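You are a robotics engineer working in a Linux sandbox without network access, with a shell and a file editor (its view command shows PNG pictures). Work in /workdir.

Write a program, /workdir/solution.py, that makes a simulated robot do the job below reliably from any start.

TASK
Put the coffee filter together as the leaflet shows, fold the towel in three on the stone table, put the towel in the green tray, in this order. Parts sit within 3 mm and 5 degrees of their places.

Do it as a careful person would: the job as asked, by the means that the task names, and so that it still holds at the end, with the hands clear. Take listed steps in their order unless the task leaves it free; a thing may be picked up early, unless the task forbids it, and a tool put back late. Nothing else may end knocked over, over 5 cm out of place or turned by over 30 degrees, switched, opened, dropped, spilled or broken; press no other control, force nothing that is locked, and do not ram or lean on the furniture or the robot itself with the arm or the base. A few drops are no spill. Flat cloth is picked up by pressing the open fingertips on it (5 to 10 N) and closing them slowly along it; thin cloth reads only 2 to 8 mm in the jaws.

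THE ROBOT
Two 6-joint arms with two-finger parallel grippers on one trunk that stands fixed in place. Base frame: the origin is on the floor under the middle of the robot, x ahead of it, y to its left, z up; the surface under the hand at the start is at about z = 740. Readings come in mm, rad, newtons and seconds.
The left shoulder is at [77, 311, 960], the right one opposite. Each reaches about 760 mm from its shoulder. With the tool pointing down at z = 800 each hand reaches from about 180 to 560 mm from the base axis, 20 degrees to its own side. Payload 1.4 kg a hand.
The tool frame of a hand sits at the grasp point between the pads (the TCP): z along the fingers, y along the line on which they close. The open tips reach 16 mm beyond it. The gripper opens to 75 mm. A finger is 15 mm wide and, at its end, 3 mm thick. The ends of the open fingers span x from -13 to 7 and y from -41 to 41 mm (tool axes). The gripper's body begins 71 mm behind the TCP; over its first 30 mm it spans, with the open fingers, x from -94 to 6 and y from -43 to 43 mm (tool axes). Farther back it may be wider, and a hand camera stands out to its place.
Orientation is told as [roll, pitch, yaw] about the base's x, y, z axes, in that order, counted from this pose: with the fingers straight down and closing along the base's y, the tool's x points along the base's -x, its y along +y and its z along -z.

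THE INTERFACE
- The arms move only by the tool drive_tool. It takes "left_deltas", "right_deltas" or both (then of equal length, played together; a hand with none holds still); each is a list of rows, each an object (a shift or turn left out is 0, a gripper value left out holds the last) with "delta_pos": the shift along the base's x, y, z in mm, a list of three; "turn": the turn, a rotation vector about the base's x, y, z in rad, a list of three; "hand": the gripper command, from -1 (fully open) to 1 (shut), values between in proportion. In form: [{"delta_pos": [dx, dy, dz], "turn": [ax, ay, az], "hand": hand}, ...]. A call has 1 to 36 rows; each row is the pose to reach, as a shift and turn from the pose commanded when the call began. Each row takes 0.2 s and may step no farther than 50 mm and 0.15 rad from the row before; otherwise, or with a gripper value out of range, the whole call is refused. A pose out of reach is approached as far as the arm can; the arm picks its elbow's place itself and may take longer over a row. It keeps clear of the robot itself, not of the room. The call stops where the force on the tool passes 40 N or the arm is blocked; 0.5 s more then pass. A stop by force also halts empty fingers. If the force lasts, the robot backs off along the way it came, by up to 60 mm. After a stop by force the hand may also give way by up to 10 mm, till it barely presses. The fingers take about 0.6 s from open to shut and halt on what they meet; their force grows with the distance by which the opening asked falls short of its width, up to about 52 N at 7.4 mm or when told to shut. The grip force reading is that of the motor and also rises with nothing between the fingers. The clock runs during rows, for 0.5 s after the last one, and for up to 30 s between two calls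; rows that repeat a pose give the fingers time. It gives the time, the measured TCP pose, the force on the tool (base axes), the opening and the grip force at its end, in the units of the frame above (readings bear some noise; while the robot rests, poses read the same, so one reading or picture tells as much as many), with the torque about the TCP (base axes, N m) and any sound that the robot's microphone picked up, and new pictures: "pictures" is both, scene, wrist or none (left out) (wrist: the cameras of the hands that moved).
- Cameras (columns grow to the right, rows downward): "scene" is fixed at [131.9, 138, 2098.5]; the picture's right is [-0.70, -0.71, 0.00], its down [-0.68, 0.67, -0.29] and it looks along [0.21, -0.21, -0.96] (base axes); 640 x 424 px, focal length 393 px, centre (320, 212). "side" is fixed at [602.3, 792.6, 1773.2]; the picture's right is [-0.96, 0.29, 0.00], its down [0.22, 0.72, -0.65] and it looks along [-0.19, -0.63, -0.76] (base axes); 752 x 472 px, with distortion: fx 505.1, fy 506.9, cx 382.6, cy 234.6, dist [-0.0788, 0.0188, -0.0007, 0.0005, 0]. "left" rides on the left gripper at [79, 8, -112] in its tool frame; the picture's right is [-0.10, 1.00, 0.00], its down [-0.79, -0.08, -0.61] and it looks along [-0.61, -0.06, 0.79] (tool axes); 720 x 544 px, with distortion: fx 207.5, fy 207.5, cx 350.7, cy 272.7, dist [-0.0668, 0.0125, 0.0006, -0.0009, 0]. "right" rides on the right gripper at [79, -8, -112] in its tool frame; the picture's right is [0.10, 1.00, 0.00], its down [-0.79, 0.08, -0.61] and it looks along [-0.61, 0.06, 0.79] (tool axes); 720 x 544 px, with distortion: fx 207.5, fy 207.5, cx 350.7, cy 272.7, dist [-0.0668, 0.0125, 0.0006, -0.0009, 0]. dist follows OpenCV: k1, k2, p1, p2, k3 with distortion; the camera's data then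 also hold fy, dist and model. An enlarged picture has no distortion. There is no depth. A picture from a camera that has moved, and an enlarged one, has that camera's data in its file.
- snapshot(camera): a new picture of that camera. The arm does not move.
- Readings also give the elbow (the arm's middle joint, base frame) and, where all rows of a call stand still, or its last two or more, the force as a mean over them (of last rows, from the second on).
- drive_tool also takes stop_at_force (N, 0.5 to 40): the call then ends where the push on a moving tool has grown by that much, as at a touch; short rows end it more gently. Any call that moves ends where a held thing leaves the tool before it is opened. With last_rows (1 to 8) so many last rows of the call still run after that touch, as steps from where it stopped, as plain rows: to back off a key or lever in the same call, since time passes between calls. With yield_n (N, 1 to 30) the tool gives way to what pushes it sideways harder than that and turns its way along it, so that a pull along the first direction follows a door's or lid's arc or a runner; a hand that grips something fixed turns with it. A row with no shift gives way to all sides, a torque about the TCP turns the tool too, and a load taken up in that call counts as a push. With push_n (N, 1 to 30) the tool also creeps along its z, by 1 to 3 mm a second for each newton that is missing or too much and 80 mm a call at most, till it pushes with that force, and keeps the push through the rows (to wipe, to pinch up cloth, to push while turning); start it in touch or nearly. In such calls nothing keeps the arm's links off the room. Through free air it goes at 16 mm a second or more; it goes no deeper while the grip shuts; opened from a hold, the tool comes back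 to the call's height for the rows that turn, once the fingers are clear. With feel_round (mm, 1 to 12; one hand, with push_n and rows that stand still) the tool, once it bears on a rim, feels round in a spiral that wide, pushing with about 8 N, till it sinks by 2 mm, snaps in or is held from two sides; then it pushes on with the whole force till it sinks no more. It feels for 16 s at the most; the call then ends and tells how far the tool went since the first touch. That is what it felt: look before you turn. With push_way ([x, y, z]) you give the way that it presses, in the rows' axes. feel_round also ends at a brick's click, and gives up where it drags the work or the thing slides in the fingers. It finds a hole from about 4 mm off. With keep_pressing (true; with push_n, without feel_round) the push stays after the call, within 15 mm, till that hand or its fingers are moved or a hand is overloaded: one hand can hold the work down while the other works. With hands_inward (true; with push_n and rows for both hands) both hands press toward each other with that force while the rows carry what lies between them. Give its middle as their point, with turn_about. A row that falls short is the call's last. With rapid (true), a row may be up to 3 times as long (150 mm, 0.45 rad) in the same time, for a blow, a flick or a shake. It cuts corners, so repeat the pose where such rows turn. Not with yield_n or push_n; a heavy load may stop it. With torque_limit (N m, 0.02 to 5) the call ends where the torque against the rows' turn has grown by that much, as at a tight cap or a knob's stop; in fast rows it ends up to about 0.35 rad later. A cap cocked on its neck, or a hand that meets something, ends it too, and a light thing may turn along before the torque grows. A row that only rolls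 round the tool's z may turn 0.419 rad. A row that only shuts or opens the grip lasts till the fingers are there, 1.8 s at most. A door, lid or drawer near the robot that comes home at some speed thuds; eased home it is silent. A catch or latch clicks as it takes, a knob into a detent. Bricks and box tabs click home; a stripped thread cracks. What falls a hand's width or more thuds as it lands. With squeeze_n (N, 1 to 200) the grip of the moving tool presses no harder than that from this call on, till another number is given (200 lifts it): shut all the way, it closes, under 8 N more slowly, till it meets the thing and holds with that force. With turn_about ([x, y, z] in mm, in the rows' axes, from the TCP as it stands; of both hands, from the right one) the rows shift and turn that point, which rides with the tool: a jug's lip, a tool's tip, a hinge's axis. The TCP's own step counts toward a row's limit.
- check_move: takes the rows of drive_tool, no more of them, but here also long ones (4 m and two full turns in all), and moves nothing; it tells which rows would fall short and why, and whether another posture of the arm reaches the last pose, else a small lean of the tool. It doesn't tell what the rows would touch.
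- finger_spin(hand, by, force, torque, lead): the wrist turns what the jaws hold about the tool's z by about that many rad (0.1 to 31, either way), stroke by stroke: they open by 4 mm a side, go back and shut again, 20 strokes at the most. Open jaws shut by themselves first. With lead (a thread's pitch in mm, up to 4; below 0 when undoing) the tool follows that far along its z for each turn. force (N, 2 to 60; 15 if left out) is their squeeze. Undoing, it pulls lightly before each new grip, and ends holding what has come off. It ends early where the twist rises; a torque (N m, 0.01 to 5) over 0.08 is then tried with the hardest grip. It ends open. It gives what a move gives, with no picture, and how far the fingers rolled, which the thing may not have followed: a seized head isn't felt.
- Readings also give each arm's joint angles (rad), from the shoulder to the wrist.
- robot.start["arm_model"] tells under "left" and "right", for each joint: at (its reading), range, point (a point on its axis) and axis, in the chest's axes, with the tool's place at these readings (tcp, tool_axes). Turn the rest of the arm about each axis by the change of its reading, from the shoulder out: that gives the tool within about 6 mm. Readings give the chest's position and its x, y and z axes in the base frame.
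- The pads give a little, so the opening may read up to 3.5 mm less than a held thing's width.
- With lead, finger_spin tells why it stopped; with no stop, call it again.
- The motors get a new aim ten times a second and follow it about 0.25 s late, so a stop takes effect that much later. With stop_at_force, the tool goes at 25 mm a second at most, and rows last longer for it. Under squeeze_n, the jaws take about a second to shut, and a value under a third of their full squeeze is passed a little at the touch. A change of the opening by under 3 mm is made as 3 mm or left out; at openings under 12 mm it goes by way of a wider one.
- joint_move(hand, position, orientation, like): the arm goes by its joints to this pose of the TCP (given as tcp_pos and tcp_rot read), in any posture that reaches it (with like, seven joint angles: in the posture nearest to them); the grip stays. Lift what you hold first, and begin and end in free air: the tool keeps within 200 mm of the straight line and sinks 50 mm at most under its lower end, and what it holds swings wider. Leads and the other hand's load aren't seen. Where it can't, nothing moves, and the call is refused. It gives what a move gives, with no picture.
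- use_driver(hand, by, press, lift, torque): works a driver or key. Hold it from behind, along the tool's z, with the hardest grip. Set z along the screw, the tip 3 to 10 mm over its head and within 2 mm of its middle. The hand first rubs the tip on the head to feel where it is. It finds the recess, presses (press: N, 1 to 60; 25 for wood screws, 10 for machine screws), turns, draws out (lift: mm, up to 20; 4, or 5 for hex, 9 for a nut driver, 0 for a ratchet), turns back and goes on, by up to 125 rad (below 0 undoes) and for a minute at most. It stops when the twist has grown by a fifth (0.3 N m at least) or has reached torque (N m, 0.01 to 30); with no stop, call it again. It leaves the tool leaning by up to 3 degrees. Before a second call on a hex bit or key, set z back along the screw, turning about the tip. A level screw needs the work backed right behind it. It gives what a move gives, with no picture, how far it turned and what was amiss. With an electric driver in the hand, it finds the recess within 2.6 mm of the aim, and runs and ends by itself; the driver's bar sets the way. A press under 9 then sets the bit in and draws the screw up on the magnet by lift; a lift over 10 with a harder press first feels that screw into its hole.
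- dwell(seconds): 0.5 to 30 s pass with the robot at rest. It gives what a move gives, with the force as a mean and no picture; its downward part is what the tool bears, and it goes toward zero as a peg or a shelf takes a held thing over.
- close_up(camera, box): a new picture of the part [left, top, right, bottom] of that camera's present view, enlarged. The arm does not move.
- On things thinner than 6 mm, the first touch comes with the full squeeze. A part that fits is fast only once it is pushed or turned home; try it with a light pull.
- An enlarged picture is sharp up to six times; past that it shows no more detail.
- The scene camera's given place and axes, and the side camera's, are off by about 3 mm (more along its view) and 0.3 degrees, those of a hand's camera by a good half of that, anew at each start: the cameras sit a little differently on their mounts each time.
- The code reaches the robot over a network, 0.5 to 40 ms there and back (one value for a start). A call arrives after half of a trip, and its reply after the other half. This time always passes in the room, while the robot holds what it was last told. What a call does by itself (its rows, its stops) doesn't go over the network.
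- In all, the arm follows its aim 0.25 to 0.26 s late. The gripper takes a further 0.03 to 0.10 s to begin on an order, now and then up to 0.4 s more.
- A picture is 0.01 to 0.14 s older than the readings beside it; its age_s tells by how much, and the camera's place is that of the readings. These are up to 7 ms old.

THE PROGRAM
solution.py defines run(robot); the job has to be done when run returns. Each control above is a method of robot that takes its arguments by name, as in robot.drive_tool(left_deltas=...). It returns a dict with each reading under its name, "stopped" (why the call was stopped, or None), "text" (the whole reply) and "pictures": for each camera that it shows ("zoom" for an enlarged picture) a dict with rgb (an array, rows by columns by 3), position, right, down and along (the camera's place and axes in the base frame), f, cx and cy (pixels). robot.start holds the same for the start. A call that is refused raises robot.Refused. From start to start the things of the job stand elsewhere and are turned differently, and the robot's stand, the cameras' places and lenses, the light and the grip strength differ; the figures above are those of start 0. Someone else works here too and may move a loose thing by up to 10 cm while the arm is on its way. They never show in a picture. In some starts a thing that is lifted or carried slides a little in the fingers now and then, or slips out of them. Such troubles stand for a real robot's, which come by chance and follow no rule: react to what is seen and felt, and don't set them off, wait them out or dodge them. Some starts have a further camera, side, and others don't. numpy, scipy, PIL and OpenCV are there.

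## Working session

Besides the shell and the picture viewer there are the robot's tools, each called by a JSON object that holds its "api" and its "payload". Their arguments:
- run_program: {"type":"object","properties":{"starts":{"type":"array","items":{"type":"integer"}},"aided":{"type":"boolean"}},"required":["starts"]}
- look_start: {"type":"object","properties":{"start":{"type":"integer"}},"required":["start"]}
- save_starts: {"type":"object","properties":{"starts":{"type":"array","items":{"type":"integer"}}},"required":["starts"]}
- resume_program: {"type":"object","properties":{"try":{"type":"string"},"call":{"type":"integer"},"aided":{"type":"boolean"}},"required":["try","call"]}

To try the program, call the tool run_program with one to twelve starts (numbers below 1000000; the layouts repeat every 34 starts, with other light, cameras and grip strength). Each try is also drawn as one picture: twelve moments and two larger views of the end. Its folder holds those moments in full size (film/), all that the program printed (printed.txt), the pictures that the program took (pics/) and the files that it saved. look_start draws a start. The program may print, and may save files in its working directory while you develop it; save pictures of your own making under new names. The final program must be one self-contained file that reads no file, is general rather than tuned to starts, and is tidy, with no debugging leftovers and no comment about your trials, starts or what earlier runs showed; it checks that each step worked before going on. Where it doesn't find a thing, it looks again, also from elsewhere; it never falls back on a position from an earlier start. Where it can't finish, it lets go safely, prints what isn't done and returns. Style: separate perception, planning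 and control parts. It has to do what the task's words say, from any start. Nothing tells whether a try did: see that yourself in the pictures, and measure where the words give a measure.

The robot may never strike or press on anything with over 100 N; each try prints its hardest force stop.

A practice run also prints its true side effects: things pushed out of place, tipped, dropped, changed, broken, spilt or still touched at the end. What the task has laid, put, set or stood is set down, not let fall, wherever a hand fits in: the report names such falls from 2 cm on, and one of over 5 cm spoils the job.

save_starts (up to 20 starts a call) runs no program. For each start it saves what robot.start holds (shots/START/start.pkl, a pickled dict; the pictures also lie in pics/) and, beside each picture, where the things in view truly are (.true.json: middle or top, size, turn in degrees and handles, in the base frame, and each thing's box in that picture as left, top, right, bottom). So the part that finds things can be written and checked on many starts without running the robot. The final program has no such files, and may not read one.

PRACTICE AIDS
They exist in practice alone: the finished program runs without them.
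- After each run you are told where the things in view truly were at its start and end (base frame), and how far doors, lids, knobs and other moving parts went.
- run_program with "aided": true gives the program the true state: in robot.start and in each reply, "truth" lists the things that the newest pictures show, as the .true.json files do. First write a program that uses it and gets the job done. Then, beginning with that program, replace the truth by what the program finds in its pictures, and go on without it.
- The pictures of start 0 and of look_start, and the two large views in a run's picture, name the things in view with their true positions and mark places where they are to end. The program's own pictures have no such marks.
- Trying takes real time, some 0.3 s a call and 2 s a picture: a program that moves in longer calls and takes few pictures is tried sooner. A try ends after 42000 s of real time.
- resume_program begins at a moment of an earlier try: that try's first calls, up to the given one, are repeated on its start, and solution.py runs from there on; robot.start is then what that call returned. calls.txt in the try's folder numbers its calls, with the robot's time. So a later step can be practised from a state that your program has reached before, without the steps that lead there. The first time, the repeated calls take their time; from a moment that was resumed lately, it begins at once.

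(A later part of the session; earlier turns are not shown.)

```bash
cd /workdir; cat src/a_head.py src/e_towel.py src/k_cloth.py
```

```text
"""Assemble the coffee filter, fold the towel in three and lay it in the green tray.

Lengths are in mm, angles in rad, and places in the robot's base frame.
"""
import copy
import itertools

import cv2
import numpy as np
from scipy import ndimage
from scipy.spatial.transform import Rotation

TABLE_Z = 740.0
BOARD_SIZE, BOARD_Z = (300.0, 130.0), TABLE_Z + 8
TRAY_SIZE, TRAY_RIM_Z, TRAY_FLOOR_Z = (340.0, 180.0), TABLE_Z + 22, TABLE_Z + 4
TOWEL_LENGTH, TOWEL_WIDTH = 380.0, 280.0
FULL_OPENING, FINGERTIP = 75.0, np.array([-3.0, 0.0, 16.0])
SIDES = ("left", "right")
UP = np.array([0.0, 0.0, 1.0])


class Failure(Exception):
    """A step could not be done."""


# ======================================================================== perception: the towel

STRIPE_INSET, FIRST_LINES = 21.5, (52.0, 57.5)


def towel_pattern(a, b, first):
    """The towel's redness a mm in from a long edge and b mm in from a short one, given the first cross line."""
    lines = np.maximum(soft((4 - abs(wrap(a - 20, 40))) / 4), soft((4 - abs(wrap(b - first, 40))) / 4) * (b > 30))
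    stripe = soft((7.5 - abs(b - STRIPE_INSET)) / 4)
    return np.maximum(0.52 * lines, stripe) * soft(a / 4) * soft(b / 4)


def redness(view, points, table=None):
    """How red the picture is at a map of points 1.5 mm apart, and the broad red faces, such as wood, left out of it."""
    colours = Colours(view, table, 1.0)
    red = sample((colours.red + 0.4 * colours.blue) * soft((colours.relative[..., 0] - 0.25) / 0.15),
                 view.pixels(points))
    wood = cv2.dilate(cv2.morphologyEx((red > 0.14).astype(np.uint8), cv2.MORPH_OPEN, disc(15)), disc(4))
    return np.where(wood, 0, red).astype(np.float32), wood > 0


def towel_mask(red, hidden=False):
    """The patch of a redness map that the towel's lines cover; hidden parts may join its pieces."""
    lines = cv2.morphologyEx((red > 0.3).astype(np.uint8), cv2.MORPH_OPEN, np.ones((2, 2), np.uint8))
    closed = cv2.morphologyEx(np.pad(lines, 25), cv2.MORPH_CLOSE, disc(19))[25:-25, 25:-25] > 0
    pieces = [blob & closed for blob in blobs(closed | hidden)] + [closed & False]
    return ndimage.binary_fill_holes(max(pieces, key=lambda piece: red[piece].sum()))


def find_towel(view, middle, table, ignore):
    """The middle and the radius of the towel in a picture that may blur its lines, or None."""
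    points = Grid(middle, 520, 1.5).points()
    points = points[towel_mask(1.8 * redness(view, at(points, TABLE_Z + 2), table)[0] * ~ignore(points))]
    if len(points) < 1500:
        return None
    middle, radius = cv2.minEnclosingCircle(points.astype(np.float32))
    return np.array(middle), radius


def hang_length(view, tip, table):
    """How far the towel hangs below the fingertips, in a picture from the side."""
    aside, drop = np.meshgrid(np.arange(-120, 121, 1.5), np.arange(0, 500, 1.5))
    points = at(tip[:2] + aside[..., None] * left_of(unit((tip - view.position)[:2])), tip[2] - drop)
    return float(drop[towel_mask(redness(view, points, table)[0])].max(initial=0))


def steps_from(mask, cell):
    """For each cell of a mask, the length in cells of the way to it from one of them."""
    steps, reached = np.zeros(mask.shape), np.zeros(mask.shape, np.uint8)
    reached[cell] = 1
    kernels = [cv2.getStructuringElement(shape, (3, 3)) for shape in (cv2.MORPH_CROSS, cv2.MORPH_RECT)]
    for count in itertools.count(1):
        grown = cv2.dilate(reached, kernels[count % 2]) & mask
        if np.array_equal(grown, reached):
            return steps
        steps[grown > reached], reached = count, grown


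class Edge:
    """A place on the towel's outline, with the way out of the cloth there.

    breadth tells how blunt the outline is. At the end of a stripe, corner tells how well the pattern fits
    that of a flat corner, body is the way from the short edge into the cloth, and cover is how far the table
    beyond it is hidden.
    """

    def __init__(self, point, outward, breadth=55.0, corner=0.0, body=None, layers=1):
        self.point, self.outward, self.breadth, self.layers = np.array(point, float), unit(outward), breadth, layers
        self.corner, self.body, self.cover = corner, body, 0.0

    @property
    def flat(self):
        return self.corner > 0.66


class Stripe:
    """A visible piece of a dark stripe: its middle line, its ends on the outline, and the hidden lengths beyond it.

    An end next to something that hides the table counts only if it looks like a corner, and of a short stripe
    only the freer one does.
    """

    def __init__(self, line, ends):
        self.line, self.middle = line, line.mean(axis=0)
        self.direction = np.linalg.svd(line - self.middle, full_matrices=False)[2][0]
        along = np.sort((line - self.middle) @ self.direction)
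        self.span, self.length, self.gap = along[[0, -1]], float(np.ptp(along)), float(np.diff(along).max())
        self.bend = float(np.percentile(abs((line - self.middle) @ left_of(self.direction)), 90))
        self.corners = [end for end in ends if end.corner > 0.8 or not end.cover]
        self.ends = [end for end in self.corners if self.length > 215 or end.cover == min(e.cover for e in ends)]
        self.hidden = [max(end.cover, 75) for end in ends if end not in self.ends]

    def is_whole(self):
        """Whether it runs straight across the towel, as far as it can be seen."""
        return (self.ends and len(self.ends + self.hidden) == 2 and self.bend < 16
                and max(215 - sum(self.hidden), 70) < self.length < TOWEL_WIDTH + 20)


def joined(stripes):
    """The stripes that two pieces make up, as where an arm hides the middle."""
    for a, b in itertools.combinations(stripes, 2):
        apart = unit(a.middle - b.middle)
        ends = [end for stripe, way in ((a, apart), (b, -apart)) for end in stripe.corners if end.outward @ way > 0.95]
        if len(ends) == 2:
            yield Stripe(np.r_[a.line, b.line], ends)


class Hem:
    """A short edge that lies straight: a frame in its middle that points out of the cloth, and its visible corners.

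    flaw is how much of its length is missing, as where a corner is turned over.
    """

    def __init__(self, stripe, cloth):
        outward = left_of(stripe.direction) * np.sign(left_of(stripe.direction) @ (stripe.middle - cloth.middle))
        frame = Rect(stripe.middle + STRIPE_INSET * outward, angle_of(outward), 0, 0)
        along, across = frame.local(cloth.points).T
        self.overhang, self.corners, sides, self.flaw = float(along.max()), {}, [], 0.0
        for end in stripe.ends:
            sign = np.sign(end.outward @ frame.across)
            sides.append(sign * np.max(sign * across[abs(along + 72) < 30], initial=0))
            self.flaw += max(sign * (sides[-1] - frame.local(end.point)[1]) - 4, 0) + 10 * (not end.flat)
            self.corners[SIDES[int(sign < 0)]] = Edge(end.point, sign * frame.across, 55.0, end.corner, -outward)
        if len(sides) == 1:
            sides.append(sides[0] - np.sign(sides[0]) * TOWEL_WIDTH)
        self.flaw += max(TOWEL_WIDTH - 12 - np.ptp(sides), 0)
        self.frame = Rect(frame.point(0, np.mean(sides)), frame.angle, 0, np.ptp(sides))


class Cloth:
    """The towel as a picture shows it, mapped onto the table.

    ignore and hidden tell for points on the table where the towel cannot lie, and where it cannot be seen.
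    """

    def __init__(self, view, middle, half, table, ignore, hidden):
        self.grid = Grid(middle, half, 1.5)
        points = self.grid.points()
        (red, wood), ignored = redness(view, at(points, TABLE_Z + 2), table), ignore(points)
        self.red, self.hidden = red * ~ignored, hidden(points) | ~view.sees(at(points, TABLE_Z), 3)
        self.mask = towel_mask(self.red, self.hidden)
        self.hidden |= wood & (cv2.dilate(ignored.astype(np.uint8), disc(12)) == 0)
        self.points, self.area = points[self.mask], self.mask.sum() * self.grid.step ** 2
        self.stripes, self.corners, self.tips, self.hems = [], [], [], []
        if self.area > 3000:
            self.middle = self.points.mean(axis=0)
            self.stripes = [self.stripe_along(line) for line in self.dark_lines()]
            self.corners = [end for stripe in self.stripes for end in stripe.corners if end.flat or end.breadth < 60]
            self.stripes = list(joined(self.stripes)) + self.stripes
            self.hems = [Hem(stripe, self) for stripe in self.stripes if stripe.is_whole()]
            self.tips = self.outline_tips()

    def is_whole(self):
        """Whether all of the outline is in view."""
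        unseen = np.pad(self.hidden[1:-1, 1:-1], 1, constant_values=True)
        return not (cv2.dilate(self.mask.astype(np.uint8), disc(6)) & unseen).any()

    def fold_flaw(self):
        """By how many mm the outline and the upper stripe miss those of the towel folded in three."""
        box, flaws = self.box(), [np.inf]
        for stripe in self.stripes:
            ends = abs(box.local(stripe.middle + np.outer(stripe.span, stripe.direction)))
            misses = np.linalg.norm(ends - [box.length / 2 - 6, box.width / 2 - STRIPE_INSET], axis=1)
            flaws.append(max(misses.max() - 6, (stripe.gap - 20) / 3, (box.length - stripe.length) / 2 - 12))
        return max(box.length - TOWEL_WIDTH - 6, 2 * (TOWEL_WIDTH - 5 - box.length), abs(box.width - THIRD) - 2,
                   box.width - self.area / box.length - 10, min(flaws))

    def breadth_toward(self, direction):
        """How broad the towel's end is that points this way."""
        along = self.points @ direction
        return np.ptp(self.points[along > along.max() - 60] @ left_of(direction)) if self.tips else 0.0

    def box(self):
        """The smallest rectangle round the towel."""
        middle, size, angle = cv2.minAreaRect(self.points.astype(np.float32))
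        return Rect(middle, np.radians(angle) + np.pi / 2 * (size[1] > size[0]), max(size), min(size))

    def values(self, image, xy):
        xy = np.asarray(xy, float)
        return sample(image.astype(np.float32), self.grid.cells(xy.reshape(-1, xy.shape[-2], 2))).reshape(xy.shape[:-1])

    def dark_lines(self):
        """The middle line of each visible piece of the dark stripes."""
        dark = cv2.morphologyEx((self.mask & (self.red > 0.76)).astype(np.uint8), cv2.MORPH_OPEN, disc(1))
        for piece in blobs(dark):
            window = ndimage.find_objects(piece.astype(int))[0]
            mask, xy = piece[window].astype(np.uint8), self.grid.points()[window]
            if mask.sum() * self.grid.step ** 2 < 220:
                break
            steps = steps_from(mask, tuple(np.argwhere(mask)[0]))
            steps = steps_from(mask, np.unravel_index(steps.argmax(), steps.shape)) // 4
            line = np.array([xy[(steps == k) & (mask > 0)].mean(axis=0) for k in range(int(steps.max()) + 1)])
            if len(line) >= 6:
                yield line[2:-2]
            else:
                middle = xy[mask > 0].mean(axis=0)
                yield middle + np.outer([-1, 1], np.linalg.svd(xy[mask > 0] - middle, full_matrices=False)[2][0])

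    def stripe_along(self, line):
        points, ends = [line], []
        for path in (line, line[::-1]):
            outward = unit(path[0] - path[min(8, len(path) - 1)])
            ray = path[0] + np.outer(np.arange(160), outward)
            dark, rim = np.argmax(self.values(self.red, ray) < 0.55), np.argmin(self.values(self.mask, ray) > 0.5)
            points.append(ray[[dark]])
            if rim - dark < (75 if len(line) > 25 else 25):
                ends.append(self.corner_at(ray[dark if rim - dark < 8 else rim - 2], outward))
                if self.values(self.hidden, ray[:rim + 20]).any():
                    ends[-1].cover = self.values(self.hidden, ray[dark:]).sum()
        return Stripe(np.concatenate(points), ends)

    def near(self, point):
        """The cloth round a point, and how broad it is there."""
        points = self.points[np.linalg.norm(self.points - point, axis=1) < 45]
        return points, len(points) * self.grid.step ** 2 / 45

    def pattern_fit(self, point, outward, size):
        """How well a square of this size fits a corner's pattern, with the stripe ending at the point.

        Also gives the side of the stripe on which the cloth then lies.
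        """
        a, b = (v.ravel() for v in np.meshgrid(np.arange(3.0, size, 2.5), np.r_[3:11:2.5, 33:size:2.5]))
        patterns = np.array([unit(red - red.mean()) for red in (towel_pattern(a, b, first) for first in FIRST_LINES)])
        poses = list(itertools.product((1, -1), np.arange(-0.2, 0.21, 3.5 / size), (-4, -2, 0, 2, 4), (-2, 0, 2)))
        hand, turn, inward, aside = np.array(poses, float).T[..., None]
        out = heading(angle_of(outward) + turn)
        xy = point - out * (a + inward)[..., None] + left_of(out) * (hand * (b - STRIPE_INSET + aside))[..., None]
        red = np.minimum(self.values(self.red, xy), 0.6)
        red -= red.mean(axis=1, keepdims=True)
        scores = (red @ patterns.T).max(axis=1) / (np.linalg.norm(red, axis=1) + 0.2)
        return float(scores.max()), left_of(outward) * hand[scores.argmax(), 0]

    def corner_at(self, point, outward):
        return Edge(point, outward, max(self.near(point)[1], 40), *self.pattern_fit(point, outward, 68))

    def uncovered(self, corner):
        """How far the pattern runs on from a corner unbroken by another layer, from 0 to 1."""
        return self.pattern_fit(corner.point, corner.outward, 130)[0]

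    def corner_near(self, point):
        """The corner that was seen at this point before, or None."""
        corners = [end for stripe in self.stripes for end in stripe.corners
                   if norm(end.point - point) < (70 if end in self.corners else 35)]
        return max(corners, key=lambda edge: edge.corner - norm(edge.point - point) / 200, default=None)

    def tip(self, direction):
        """The place that stands out farthest this way: a flat corner if one lies there."""
        point = self.points[np.argmax(self.points @ direction)]
        corners = [edge for edge in self.corners if edge.flat and norm(edge.point - point) < 42]
        if corners:
            return max(corners, key=lambda edge: edge.corner)
        points, breadth = self.near(point)
        return Edge(point, point - points.mean(axis=0), breadth)

    def outline_tips(self):
        """The places that stand out farthest, all round, as far as they are in plain view."""
        tips = []
        for tip in map(self.tip, heading(np.arange(16) * np.pi / 8)):
            in_view = tip.flat or not self.values(self.hidden, tip.point + 15 * heading(np.arange(8) * np.pi / 4)).any()
            if in_view and all(norm(tip.point - other.point) > 35 for other in tips):
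                tips.append(tip)
        return tips


# ======================================================================== control: cloth

class ClothHands:
    """Pinching and carrying cloth."""

    WIDE, EMPTY, FULL_PINCH = 45.0, 0.55, 1.15

    def __init__(self, bench):
        self.bench, self.rig, self.arms = bench, bench.rig, bench.rig.arms

    def tip(self, side):
        position, axes = self.arms[side].pose
        return position + axes @ FINGERTIP

    def stance(self, side):
        roll, _, yaw = angles_of(self.arms[side].aim[1])
        return stance(self.tip(side), self.tip(side)[2], yaw, roll)

    def raised(self, side, z):
        """The hand's stance, at this height if that is higher."""
        return at_height(self.stance(side), max(self.tip(side)[2], z))

    def span(self):
        return norm(self.tip("left") - self.tip("right"))

    def tension(self):
        """The pull between the hands, as the swing joints feel it, which have the least friction."""
        swings = {side: left_of(heading(arm.kinematics.bearing(self.tip(side)))) for side, arm in self.arms.items()}
        shares = np.array([swings[side] @ unit(self.tip(OTHER[side]) - self.tip(side))[:2] for side in SIDES])
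        return shares @ [swings[side] @ self.arms[side].force[:2] for side in SIDES] / (shares @ shares)

    def holding(self, sides=SIDES):
        return [side for side in sides if self.EMPTY < self.arms[side].opening < 28]

    def carry(self, ways, step=40.0, openings=None, best_tilt=0.1, **options):
        """Follow the ways, also after the cloth has slipped; tells whether the hands got to the ends."""
        route = Route(self.bench.room, self.arms, ways, step, best_tilt)
        if route.lack > Route.MARGIN:
            raise Failure("there is no clear way for the hands")
        paths = route.paths(openings)
        for _ in range(4):
            if self.rig.play(paths, **options):
                return True
            if self.rig.stopped or not self.rig.cut_short:
                break
            gaps = sum(np.linalg.norm([p for p, _, _ in path] - self.arms[side].pose[0], axis=1)
                       for side, path in paths.items())
            paths = {side: path[int(gaps.argmin()):] for side, path in paths.items()}
        return False

    def press(self, widths, shifts, squeeze):
        """Press the fingertips down while the fingers go through these openings."""
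        for _ in range(4):
            self.rig.stand(widths, shifts, push_n=7.0, push_way=[0, 0, -1], squeeze_n=squeeze)
            if not self.rig.cut_short:
                break
            widths, shifts = {side: [0.0, 0.0] for side in widths}, None

    def close(self, pinches):
        """Close the fingers slowly along the cloth, and harder where it has not yet folded up between them."""
        self.rig.settle({side: self.arms[side].aim for side in pinches}, 2.0, 1)
        shares = np.r_[np.zeros(8), np.linspace(0, 1, 8)]
        self.press({side: pinch.width * (1 - shares) for side, pinch in pinches.items()},
                   {side: np.outer(np.r_[shares[1:], 1], at(pinch.sweep, 0)) for side, pinch in pinches.items()}, 15.0)
        stiff = [side for side, pinch in pinches.items() if self.arms[side].opening > 8 or pinch.edge.layers > 1]
        if stiff:
            self.press({side: [0.0] * 2 for side in stiff}, None, 32.0)

    def pinch(self, pinches):
        """Make the pinches; gives the hands that then hold cloth."""
        if not self.carry({side: pinch.way() for side, pinch in pinches.items()}, (45.0, 40.0, 14.0),
                          {side: pinch.width for side, pinch in pinches.items()}):
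            self.rig.stand({side: [self.WIDE] for side in pinches})
            return []
        self.close(pinches)
        return [side for side in self.holding(pinches) if self.arms[side].opening > self.FULL_PINCH]

    def open_empty(self):
        """Open the hands that are shut on nothing, or on too little to be felt."""
        sides = [side for side in SIDES if self.arms[side].opening <= self.EMPTY]
        if sides:
            self.rig.stand({side: [self.WIDE] * 2 for side in sides})

    def wipe(self, side, outward, floor, places):
        """Loosen a grip and go through places (outward, height), as far out as there is room."""
        here = self.stance(side)
        space = self.bench.room.finger_space(here[:2] + np.outer(np.arange(12, 58), outward))
        reach = np.argmax(np.r_[space, -1] < 0)
        self.rig.stand({side: [max(self.arms[side].opening + 8, 14.0)] * 2})
        self.carry({side: [stance(here[:2] + min(out, reach) * outward, floor + height, *here[3:])
                           for out, height in places]}, 14.0)

    def smooth_out(self, floor=TABLE_Z):
        """Let go of the cloth's side edges and unroll them, each while the other hand holds the cloth in place."""
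        leftward, stroke = unit((self.tip("left") - self.tip("right"))[:2]), [(4, 7), (38, 7), (45, 38)]
        self.wipe("left", leftward, floor, stroke + [(-8, 42), (-8, 10)])
        self.rig.stand({"left": [None] * 4}, push_n=4.0, push_way=[0, 0, -1], keep_pressing=True)
        self.wipe("right", -leftward, floor, stroke)
        self.let_go(SIDES, 22.0)

    def slide(self, way, tilt):
        """Take the tray by its rim with the right hand and lead it along a way; tells whether it came along."""
        arm, width = self.arms["right"], 20.0
        approach = [at_height(way[0], z) for z in (TRAVEL_Z, TRAY_RIM_Z + 12)]
        self.carry({"right": approach}, (45.0, 35.0), {"right": width}, tilt)
        self.rig.settle({"right": arm.aim}, 1.5, 2)
        try:
            if not self.carry({"right": way[:1]}, 10.0, best_tilt=tilt, stop_at_force=14.0):
                return False
            self.rig.stand({"right": [0.0] * 2}, squeeze_n=50.0)
            eased = {"right": [at_height(place, place[2] + 2) for place in way]}
            return bool(self.holding(["right"]) and self.carry(eased, 25.0, best_tilt=tilt) and self.holding(["right"]))
        finally:
            self.let_go(["right"], width)

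    def shove(self, side, first, last, tilt):
        """Feel for the table with a hand's open fingertips and lead them just over it from one stance to another."""
        self.carry({side: [at_height(first, z) for z in (TRAVEL_Z, BOARD_Z + 40, BOARD_Z + 8)]},
                   (45.0, 40.0, 14.0), {side: FULL_OPENING}, tilt)
        self.rig.settle({side: self.arms[side].aim}, 1.5, 2)
        self.rig.stand({side: [None] * 10}, push_n=3.0, push_way=[0, 0, -1])
        z = self.tip(side)[2] + 3
        places = np.linspace(at_height(first, z), at_height(last, z), 2 + int(norm(last - first) / 25))
        on_table = abs(z - TABLE_Z - 8 * np.sin(tilt)) < 11
        for place in places if on_table else ():
            if not self.rig.play(Route(self.bench.room.bare(), self.arms, {side: [place]}, 6.0, tilt).paths()):
                break
            self.rig.nudge(side, FINGERTIP, at(self.tip(side), z), 0.8, 2)
        self.rig.shift(side, at(-10 * unit((last - first)[:2]), 10))
        self.rig.shift(side, (TRAVEL_Z - self.tip(side)[2]) * UP)

    def let_go(self, sides, width=WIDE):
        """Open the fingers so far, draw them up and open them wide."""
        self.rig.stand({side: [width] * 2 for side in sides})
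        ways = {side: [self.raised(side, z) for z in (self.tip(side)[2] + 25, TRAVEL_Z)] for side in sides}
        self.rig.play(Route(self.bench.room, self.arms, ways, (15.0, 45.0)).paths())
        if width < self.WIDE:
            self.rig.stand({side: [self.WIDE] * 2 for side in sides})
```

```bash
cd /workdir; cat src/f_plan.py src/fc_plan_tray.py src/h_job.py src/n_run.py
```

```text
# ======================================================================== planning: ways for the hands

CAMERA = np.array([79.0, 0.0, -112.0])
HAND_BALLS = np.array([(-3, 0, 5), (-25, 0, -30), (-42, 0, -114), CAMERA, (-44, 0, -150), (-44, 0, -200),
                       (-44, 0, -240)], float)
BALL_RADII = np.array([30, 35, 65, 28, 42, 45, 45, 40, 40, 40, 40, 42], float)
SHADE_RADII = np.r_[BALL_RADII[:len(HAND_BALLS)], 60, 58, 55, 48, 42, 45, 45, 55, 70, 82]
TRAVEL_Z = 935.0


def arm_balls(arm, position, axes):
    """The middles of the balls that cover the hand, its camera and the forearm."""
    hand = position[..., None, :] + np.swapaxes(axes @ HAND_BALLS.T, -1, -2)
    return np.concatenate([hand, arm.kinematics.forearm(position, axes)], axis=-2)


def arm_gap(arms, poses):
    """The least gap between the arms in these poses; an arm without poses stays where it is."""
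    left, right = (arm_balls(arms[side], *poses.get(side, arms[side].aim)) for side in SIDES)
    gaps = np.linalg.norm(left[..., None, :] - right[..., None, :, :], axis=-1) - BALL_RADII - BALL_RADII[:, None]
    return np.nanmin(gaps)


def behind_robot(arms, eye, xy):
    """Which points on the table these arms and their platform hide from an eye."""
    rays = at(xy, TABLE_Z) - eye
    hidden = platform_space(eye + rays * max(eye[2] - 850, 0) / (eye[2] - TABLE_Z)) < 0
    rays /= np.linalg.norm(rays, axis=-1, keepdims=True)
    for arm in arms:
        upper_arm = np.linspace(*arm.kinematics.chain(arm.angles)[2][1:3], 5)
        for ball, radius in zip(np.r_[arm_balls(arm, *arm.pose), upper_arm] - eye, SHADE_RADII):
            hidden |= rays @ ball > np.sqrt(ball @ ball - radius ** 2)
    return hidden


def outside(*excesses):
    """The distance from a box, given by how far a point lies beyond each of its faces."""
    excess = np.array(np.broadcast_arrays(*excesses))
    return np.linalg.norm(np.maximum(excess, 0), axis=0) + np.minimum(excess.max(axis=0), 0)


def platform_space(xy):
    """How far points on the table are from being under the robot's platform."""
    return outside(xy[..., 0] - 160, abs(xy[..., 1]) - 425)


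def table_frame(tray, board):
    """The part of the table that may be used. The tray and the board stand side by side along its front edge."""
    frame = Rect((tray.middle + board.middle) / 2, angle_of(board.middle - tray.middle) - np.pi / 2, 0, 0)
    return Rect(frame.point(65, 0), frame.angle, 500, norm(board.middle - tray.middle) + 500)


class Room:
    """The space on and over the table. Posts are what stands up from it: x, y, radius and top."""

    def __init__(self, table, tray, board, posts):
        self.table, self.tray, self.board, self.posts = table, tray, board, list(posts)

    def bare(self):
        return Room(self.table, self.tray, self.board, [])

    def with_board(self, board):
        """The room after the board, with what stands on it, has gone to another place."""
        return Room(self.table, self.tray, board,
                    [(*board.point(*self.board.local(post)), *post[2:]) if self.board.distance(post) < 0 else post
                     for post in self.posts])

    def floor_space(self, xy):
        """How far points on the table are from its bounds and from all that stands on it."""
        return np.min([-self.table.distance(xy), self.tray.distance(xy), self.board.distance(xy),
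                       self.post_space(xy)], axis=0)

    def finger_space(self, xy):
        """The same for a fingertip, which may also go into the tray but keeps wider of its rim."""
        return np.min([15 - self.table.distance(xy), abs(self.tray.distance(xy) + 2) - 12, self.board.distance(xy),
                       self.post_space(xy)], axis=0)

    def tray_space(self, xy):
        """The same for the rim of the tray, which may go farther back beside the leaflet."""
        along, across = np.moveaxis(self.table.local(xy), -1, 0)
        return np.min([along + 275, 400 - along, self.table.width / 2 + 25 - abs(across),
                       outside(280 - along, -60 - across), self.board.distance(xy), self.post_space(xy) - 10], axis=0)

    def post_space(self, xy):
        return np.min([np.linalg.norm(xy[..., :2] - post[:2], axis=-1) - post[2] for post in self.posts], axis=0)

    def ball_space(self, arm, balls):
        """The least gap between an arm's balls and the table, leaflet, walls, the arms' stands and the posts."""
        x, y, z = np.moveaxis(balls, -1, 0)
        along, across = np.moveaxis(self.table.local(balls), -1, 0)
        gaps = [z - TABLE_Z + 1000 * (np.arange(len(BALL_RADII)) < 2), 470 - along, outside(265 - along, z - 1020),
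                across + self.table.width / 2 + 15, outside(x - 150, abs(y) - 420, z - 850)]
        stands = [(*arm.kinematics.base, 62.0, 1000.0), (*arm.kinematics.base * [1, -1], 112.0, 1000.0)]
        for px, py, radius, top in self.posts + stands:
            gaps.append(outside(np.hypot(x - px, y - py) - radius, z - top))
        return np.min(np.min(gaps, axis=0) - BALL_RADII, axis=-1)


def stance(xy, z, yaw, roll=0.0):
    """Where the fingertips are, and how the hand is turned and rolled; its tilt is left to the planner."""
    return np.array([xy[0], xy[1], z, yaw, roll], float)


def at_height(place, z):
    """A stance over or under another."""
    return np.r_[place[:2], z, place[3:]]


def cheapest_chain(costs, change):
    """The choices, one for each stage, with the least sum of their costs and of those of each change of choice."""
    total, links = costs[0], []
    for cost in costs[1:]:
        links.append(np.argmin(total + change, axis=1))
        total = np.min(total + change, axis=1) + cost
    chosen = [int(total.argmin())]
    for link in links[::-1]:
        chosen.insert(0, link[chosen[0]])
    return chosen


class Route:
    """Tool poses that take the fingertips of one or both hands, in step, through their stances.

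    lack is the most by which a pose falls short of room or reach. With an endless step only the
    stances themselves are judged.
    """

    TILTS = np.arange(-0.5, 1.31, 0.05)
    MARGIN = 14.0

    def __init__(self, room, arms, ways, step=45.0, best_tilt=0.1):
        self.room, self.arms, self.best_tilt = room, arms, best_tilt
        rows, first_tilts = {}, {}
        for side in ways:
            position, axes = arms[side].aim
            roll, pitch, yaw = angles_of(axes)
            rows[side], first_tilts[side] = [np.r_[position + axes @ FINGERTIP, yaw, roll]], -pitch
        for goals, size in zip(zip(*ways.values()), np.broadcast_to(step, len(next(iter(ways.values()))))):
            moves = [goal - rows[side][-1] for side, goal in zip(ways, goals)]
            count = int(np.ceil(max(max(norm(move[:3]) / size, 375 * norm(move[3:]) / size, 0.5) for move in moves)))
            for side, move in zip(ways, moves):
                rows[side] += [rows[side][-1] + move * (i + 1) / count for i in range(count)]
        self.poses, self.tilts, self.lack = {}, {}, 0.0
        for side in ways:
            self.choose_tilts(side, np.array(rows[side][1:]), first_tilts[side], 1000 / np.max(step))
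        self.arm_gap = arm_gap(arms, self.poses)
        self.lack = max(self.lack, min(self.MARGIN + 3, arm_gap(arms, {}) - 3) - self.arm_gap)

    def choose_tilts(self, side, stances, first, stiffness):
        """The smoothest outward tilts near the best one with which the arm reaches the stances and keeps clear."""
        arm = self.arms[side]
        axes = attitude(stances[:, 4:], -self.TILTS, stances[:, 3:4])
        positions = stances[:, None, :3] - axes @ FINGERTIP
        lack = np.nan_to_num(np.maximum(self.MARGIN - self.room.ball_space(arm, arm_balls(arm, positions, axes)), 0))
        lack += 3.0 * ~arm.reaches(positions, axes) + 100.0 * ~arm.reaches(positions, axes, 0.0)
        change = stiffness * (self.TILTS[:, None] - self.TILTS) ** 2
        costs = [stiffness * (self.TILTS - first) ** 2, *(10 * lack + abs(self.TILTS - self.best_tilt))]
        chosen = cheapest_chain(costs, change)[1:]
        index = np.arange(len(stances)), np.array(chosen)
        self.poses[side], self.tilts[side] = (positions[index], axes[index]), self.TILTS[chosen]
        self.lack = max(self.lack, float(lack[index].max()))

    def paths(self, openings=None):
        return {side: [(p, r, openings and openings[side]) for p, r in zip(*poses)]
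                for side, poses in self.poses.items()}


# ======================================================================== planning: the tray and the board

TRAY_GAP = 28.0


def tray_dock(packet, room):
    """The tray's place beyond the folded towel, nearer to it or shifted sideways as far as the room asks."""
    docks = [Rect(packet.point(-aside, -(packet.width + TRAY_SIZE[1]) / 2 - gap), packet.angle, *TRAY_SIZE)
             for aside in (*range(0, 81, 10), -15, -30, -45) for gap in (TRAY_GAP, TRAY_GAP - 8)]
    return max(docks, key=lambda dock: min(room.tray_space(dock.outline()).min(), 18))


class TrayErrand:
    """The tray's trip round the folded towel to just beyond it, and home again.

    Only there do both hands reach it. The right hand slides it by its left rim, which comes to face the towel.
    Where the passage is too narrow for that, it carries the tray over the towel. While the towel is folded anew,
    the tray waits at an outpost: its home, unless that is under the robot's platform.
    """

    DETOURS = np.mgrid[-300:301:20, -300:301:20].reshape(2, -1).T
    LIFT = 36.0

    def __init__(self, tray, packet, table):
        self.home = Rect(tray.middle, table.angle + wrap(tray.angle - table.angle, np.pi), *TRAY_SIZE)
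        self.half_turned = (self.home.angle + packet.angle) / 2
        hidden = platform_space(self.home.middle) < 100
        self.outpost = Rect(self.home.point(170 * hidden, 0), self.home.angle, *TRAY_SIZE)

    @staticmethod
    def space(room, middles, angle, towel, carried):
        """The room round the tray at these places. A tray that is carried may be over the towel, off the platform."""
        tray = Rect((0, 0), angle, *TRAY_SIZE)
        outlines = middles[:, None] + tray.outline()
        beside = np.inf
        if towel:
            beside = np.c_[towel.distance(outlines), tray.distance(towel.corners() - middles[:, None])].min(axis=1) - 8
        if carried:
            beside = np.maximum(beside - 40, platform_space(outlines).min(axis=1))
        return np.minimum(room.tray_space(outlines).min(axis=1), beside)

    def course(self, room, goal, towel, carried):
        """Places that lead the tray to a goal by a short and roomy way while it turns evenly, and the least room."""
        start = np.r_[room.tray.middle, self.half_turned + wrap(room.tray.angle - self.half_turned, np.pi)]
        line = np.linspace(start, np.r_[goal.middle, goal.angle], 5 + int(5 * abs(goal.angle - start[2])))
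        spaces = np.array([self.space(room, place[:2] + self.DETOURS, place[2], towel, carried) for place in line])
        costs = 8.0 * np.maximum(30 - spaces, 0) ** 2
        costs[[0, -1]] = np.where(self.DETOURS.any(axis=1), np.inf, 0)
        chosen = cheapest_chain(costs, np.sum((self.DETOURS[:, None] - self.DETOURS) ** 2, axis=-1))
        return ([Rect(place[:2] + detour, place[2], *TRAY_SIZE) for place, detour in zip(line, self.DETOURS[chosen])],
                spaces[np.arange(len(line)), chosen][2:-1].min())

    def ways(self, course, carried):
        """The hand's stances along a course for several grips on the rim, each with the grip's lever."""
        steps = [(place, 0.0) for place in course]
        if carried:
            free = list(itertools.takewhile(lambda place: platform_space(place.outline()).min() > 8, course[::-1]))
            steps[len(course) - len(free) + 1:-1] = [(place, self.LIFT) for place in free[::-1]]
        for grip in range(-120, 121, 40):
            yield abs(grip), [stance(place.point(grip, TRAY_SIZE[1] / 2 - 1.5), TRAY_FLOOR_Z + 6 + lift, place.angle)
                              for place, lift in steps]

    def move(self, planner, goal, towel):
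        """The way and the steady tilt of the hand that takes the tray to a goal, past the towel if given; or None."""
        for carried, margin in ((False, 6), (True, 0)):
            (course, space), moves = self.course(planner.room, goal, towel, carried), []
            for lever, way in self.ways(course, carried) if space > margin else ():
                tilts = Route(planner.room, planner.arms, {"right": way}, np.inf).tilts["right"]
                tilt = tilts[abs(tilts - 0.1).argmax()]
                moves.append((abs(tilt) + lever / 300, way, tilt))
            for _, way, tilt in sorted(moves, key=by_worth):
                if planner.fits({"right": [at_height(way[0], TRAVEL_Z)] + way}, 60.0):
                    return way, tilt
        return None


def board_strokes(room, arms, goal):
    """Strokes (hand, first and last stance) with which fingertips push the board sideways to a goal.

    The right hand guides it with both fingers; where that cannot get behind it, the left one nudges it with one.
    Both aim at its weight, which the stack draws toward the near end, and the single finger also steers it.
    """
    board, goal = (Rect(place.middle, room.table.angle + wrap(place.angle - room.table.angle, np.pi), *BOARD_SIZE)
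                   for place in (room.board, goal))
    way, half = goal.middle - board.middle, BOARD_SIZE[1] / 2
    sense, stack = np.sign(way @ board.across), board.local(room.posts[0])[0]
    for gap in (85, 100, 115, 130):
        first, last = (stance(place.point(stack + gap, -sense * (half + play)), TABLE_Z, place.angle + np.pi / 2)
                       for place, play in ((board, 22), (goal, 6)))
        if norm(first[:2] - arms["right"].kinematics.base) < 622:
            yield "right", first, last
    aim = 0.3 * stack - half * unit(way) @ board.along + 300 * (board.angle - goal.angle)
    for along in sorted(range(-110, 41, 10), key=lambda along: abs(along - aim)):
        finger = board.point(along, half + 10) - 16 * unit(way)
        yaw = arms["left"].kinematics.bearing(finger)
        first = stance(finger + 41 * left_of(heading(yaw)), TABLE_Z, yaw)
        if sense < 0 and along > aim - 170:
            yield "left", first, first + stance(min(norm(way) + 18, 90) * unit(way), 0, 0)


def board_stroke(room, arms, goal):
    """The first such stroke that has room, with the hand's steady tilt; or None. The stack goes along with it."""
    for side, first, last in board_strokes(room, arms, goal):
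        ends = Route(room, arms, {side: [first]}, np.inf), Route(room.bare(), arms, {side: [last]}, np.inf)
        if all(route.lack <= 0 for route in ends):
            return side, first, last, max(route.tilts[side][0] for route in ends)
    return None


def board_aside(room):
    """Where the board leaves room for the work of both hands, and the left one can still fetch it back."""
    axes = np.array([room.table.along, room.table.across])
    shift = np.clip([400, 495] - axes @ room.board.middle, [-75, 0], [0, 230])
    return Rect(room.board.middle + shift @ axes, room.board.angle, *BOARD_SIZE)


def lies_at(place, goal, tolerance):
    """Whether a rectangle stands within so many mm of another all round."""
    return goal.distance(place.corners()).max() < tolerance


# ======================================================================== the job: common steps

SAFE_Z = TRAVEL_Z + FINGERTIP[2]


class Bench:
    """The rig and what is known of the table."""

    def __init__(self, rig):
        self.rig = rig
        self.table, self.slabs, self.posts, self.table_colours = None, {}, [], {}

    @property
    def room(self):
        return Room(self.table, self.slab("tray"), self.slab("board"), self.posts)

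    def slab(self, name):
        return Rect(self.slabs[name][:2], self.slabs[name][2], *SLABS[name][0])

    def find_again(self, view):
        """Follow the tray and the board, with what stands on it, in a picture; tells whether one has moved."""
        room, moved = self.room, False
        for name in SLABS:
            place = find_slab(view, name, self.slabs[name])
            if place is not None and not lies_at(Rect(place[:2], place[2], *SLABS[name][0]), self.slab(name), 5):
                place[2] = self.slabs[name][2] + wrap(place[2] - self.slabs[name][2], np.pi)
                self.slabs[name], moved = place, True
        self.posts = room.with_board(self.slab("board")).posts
        return moved

    def rest_pose(self, side):
        arm = self.rig.arms[side]
        return at(arm.kinematics.base + [115, 30 * arm.sign], 1030), attitude(0.0, -0.35, 0.0)

    def way_up(self, side):
        """A pose straight above the hand, clear of all that stands on the table."""
        arm = self.rig.arms[side]
        position, axes = arm.aim
        if position[2] >= SAFE_Z:
            return position, axes
        return np.array([max(position[0], 270.0), position[1], SAFE_Z]), axes

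    def park(self, sides=SIDES):
        """Draw the hands back over the platform, out of the scene camera's view of the table."""
        for turn in range(6):
            away = [side for side in sides if norm(self.rig.arms[side].aim[0] - self.rest_pose(side)[0]) > 20]
            if not away or self.rig.move_all({side: [self.way_up(side), self.rest_pose(side)] for side in away}, 46.0):
                return
            self.part_hands(sideways=turn % 3 < 2)

    def part_hands(self, sideways):
        """Move each hand away from the other arm, or from the other hand, as far as it has room."""
        for arm, other in itertools.permutations(self.rig.arms.values()):
            position, axes = arm.pose
            across = arm.sign * left_of(heading(other.kinematics.bearing(other.pose[0])))
            way = at(35 * (across if sideways else unit((position - other.pose[0])[:2])), 0 if sideways else 8)
            if self.table is None or self.room.ball_space(arm, arm_balls(arm, position + way, axes)) > 5:
                self.rig.shift(arm.side, way)

    def survey_poses(self, side):
        """Varied hand poses from which the camera sees the tray and the board."""
        arm = self.rig.arms[side]
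        middle = np.mean([place[:2] for place in self.slabs.values()], axis=0)
        bearing = np.clip(arm.kinematics.bearing(middle), -0.85, 0.85)
        poses = []
        for swing, reach, z, tilt, turn in ((0.0, 290, 960, 0.05, 0.35), (-0.45, 330, 885, 0.0, -0.3),
                                            (-0.4, 420, 900, 0.0, 0.6), (-0.15, 510, 930, 0.4, 0.9),
                                            (0.1, 490, 940, 0.35, -0.1), (0.15, 400, 885, -0.1, -0.4),
                                            (0.1, 340, 900, 0.0, 0.8)):
            direction = bearing - arm.sign * swing
            position = at(arm.kinematics.base + reach * heading(direction), z)
            position[0] = max(position[0], 280.0)
            yaw = direction + arm.sign * turn
            tilt = max(tilt, arm.least_tilt(position, yaw, margin=0.15))
            if tilt < 1.0:
                poses.append((position, attitude(0.0, -tilt, yaw)))
        return poses

    def find_slabs(self, scene):
        """Where the tray and the board roughly are: in a scene picture, or else as the hands see them."""
        self.slabs = {name: find_slab(scene, name) for name in SLABS}
        for side, arm in self.rig.arms.items():
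            lost = [name for name in SLABS if self.slabs[name] is None]
            if lost:
                self.rig.move(side, at(arm.kinematics.base + [300, 0], 1080), attitude(0.0, -0.4, 0.0), step=46.0)
                view = self.rig.picture(side)
                self.slabs.update({name: find_slab(view, name) for name in lost})
                self.park([side])
        if any(place is None for place in self.slabs.values()):
            raise Failure("the tray or the board is not to be seen")

    def hand_shots(self, side):
        """Pictures from a hand's camera, each with the side, the joint readings and the friction's lean."""
        arm, shots = self.rig.arms[side], []
        for pose in self.survey_poses(side):
            self.rig.move(side, *pose, step=46.0)
            shots.append((self.rig.raw_picture(side), side, arm.joints, arm.lean))
        self.table_colours[side] = np.median([table_colour(shot[0]) for shot in shots], axis=0)
        self.park([side])
        return shots

    def calibrate(self):
        """Find the tray and the board, and with them the errors of the arms and the scene camera."""
        rig = self.rig
        self.park()
        for _ in range(3):
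            scene = rig.raw_picture("scene")
            self.table_colours["scene"] = table_colour(scene)
            self.find_slabs(scene)
            errors, rig.scene_error, self.slabs, misfit = calibrate(
                {side: arm.kinematics for side, arm in rig.arms.items()}, [scene],
                self.hand_shots("left") + self.hand_shots("right"), self.slabs)
            if all(len(gaps) > 30 and np.median(gaps) < 1.5 for gaps in misfit.values()):
                break
        else:
            raise Failure("the cameras do not agree on where things are")
        for side, arm in rig.arms.items():
            arm.errors = errors[side]
            arm.aim = arm.pose
        self.table = table_frame(self.slab("tray"), self.slab("board"))


# ======================================================================== the whole job

def attempt(step, task):
    """Do a step; tells whether it has worked, and says what is left undone if not."""
    try:
        step()
    except Failure as failure:
        print(f"Not done: {task}. Reason: {failure}.")
        return False
    return True


def run(robot):
    bench = Bench(Rig(robot))
    towel_task = "fold the towel and put it in the tray"
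    whole_task = f"put the coffee filter together, {towel_task}"
    if attempt(bench.calibrate, whole_task):
        coffee_filter = FilterJob(bench)
        if attempt(coffee_filter.run, whole_task):
            towel = TowelJob(bench)
            attempt(towel.run, towel_task)
            attempt(towel.return_board, "put the board back in its place")
            attempt(coffee_filter.confirm, "keep the coffee filter together")
    attempt(bench.park, "draw the hands back")
```

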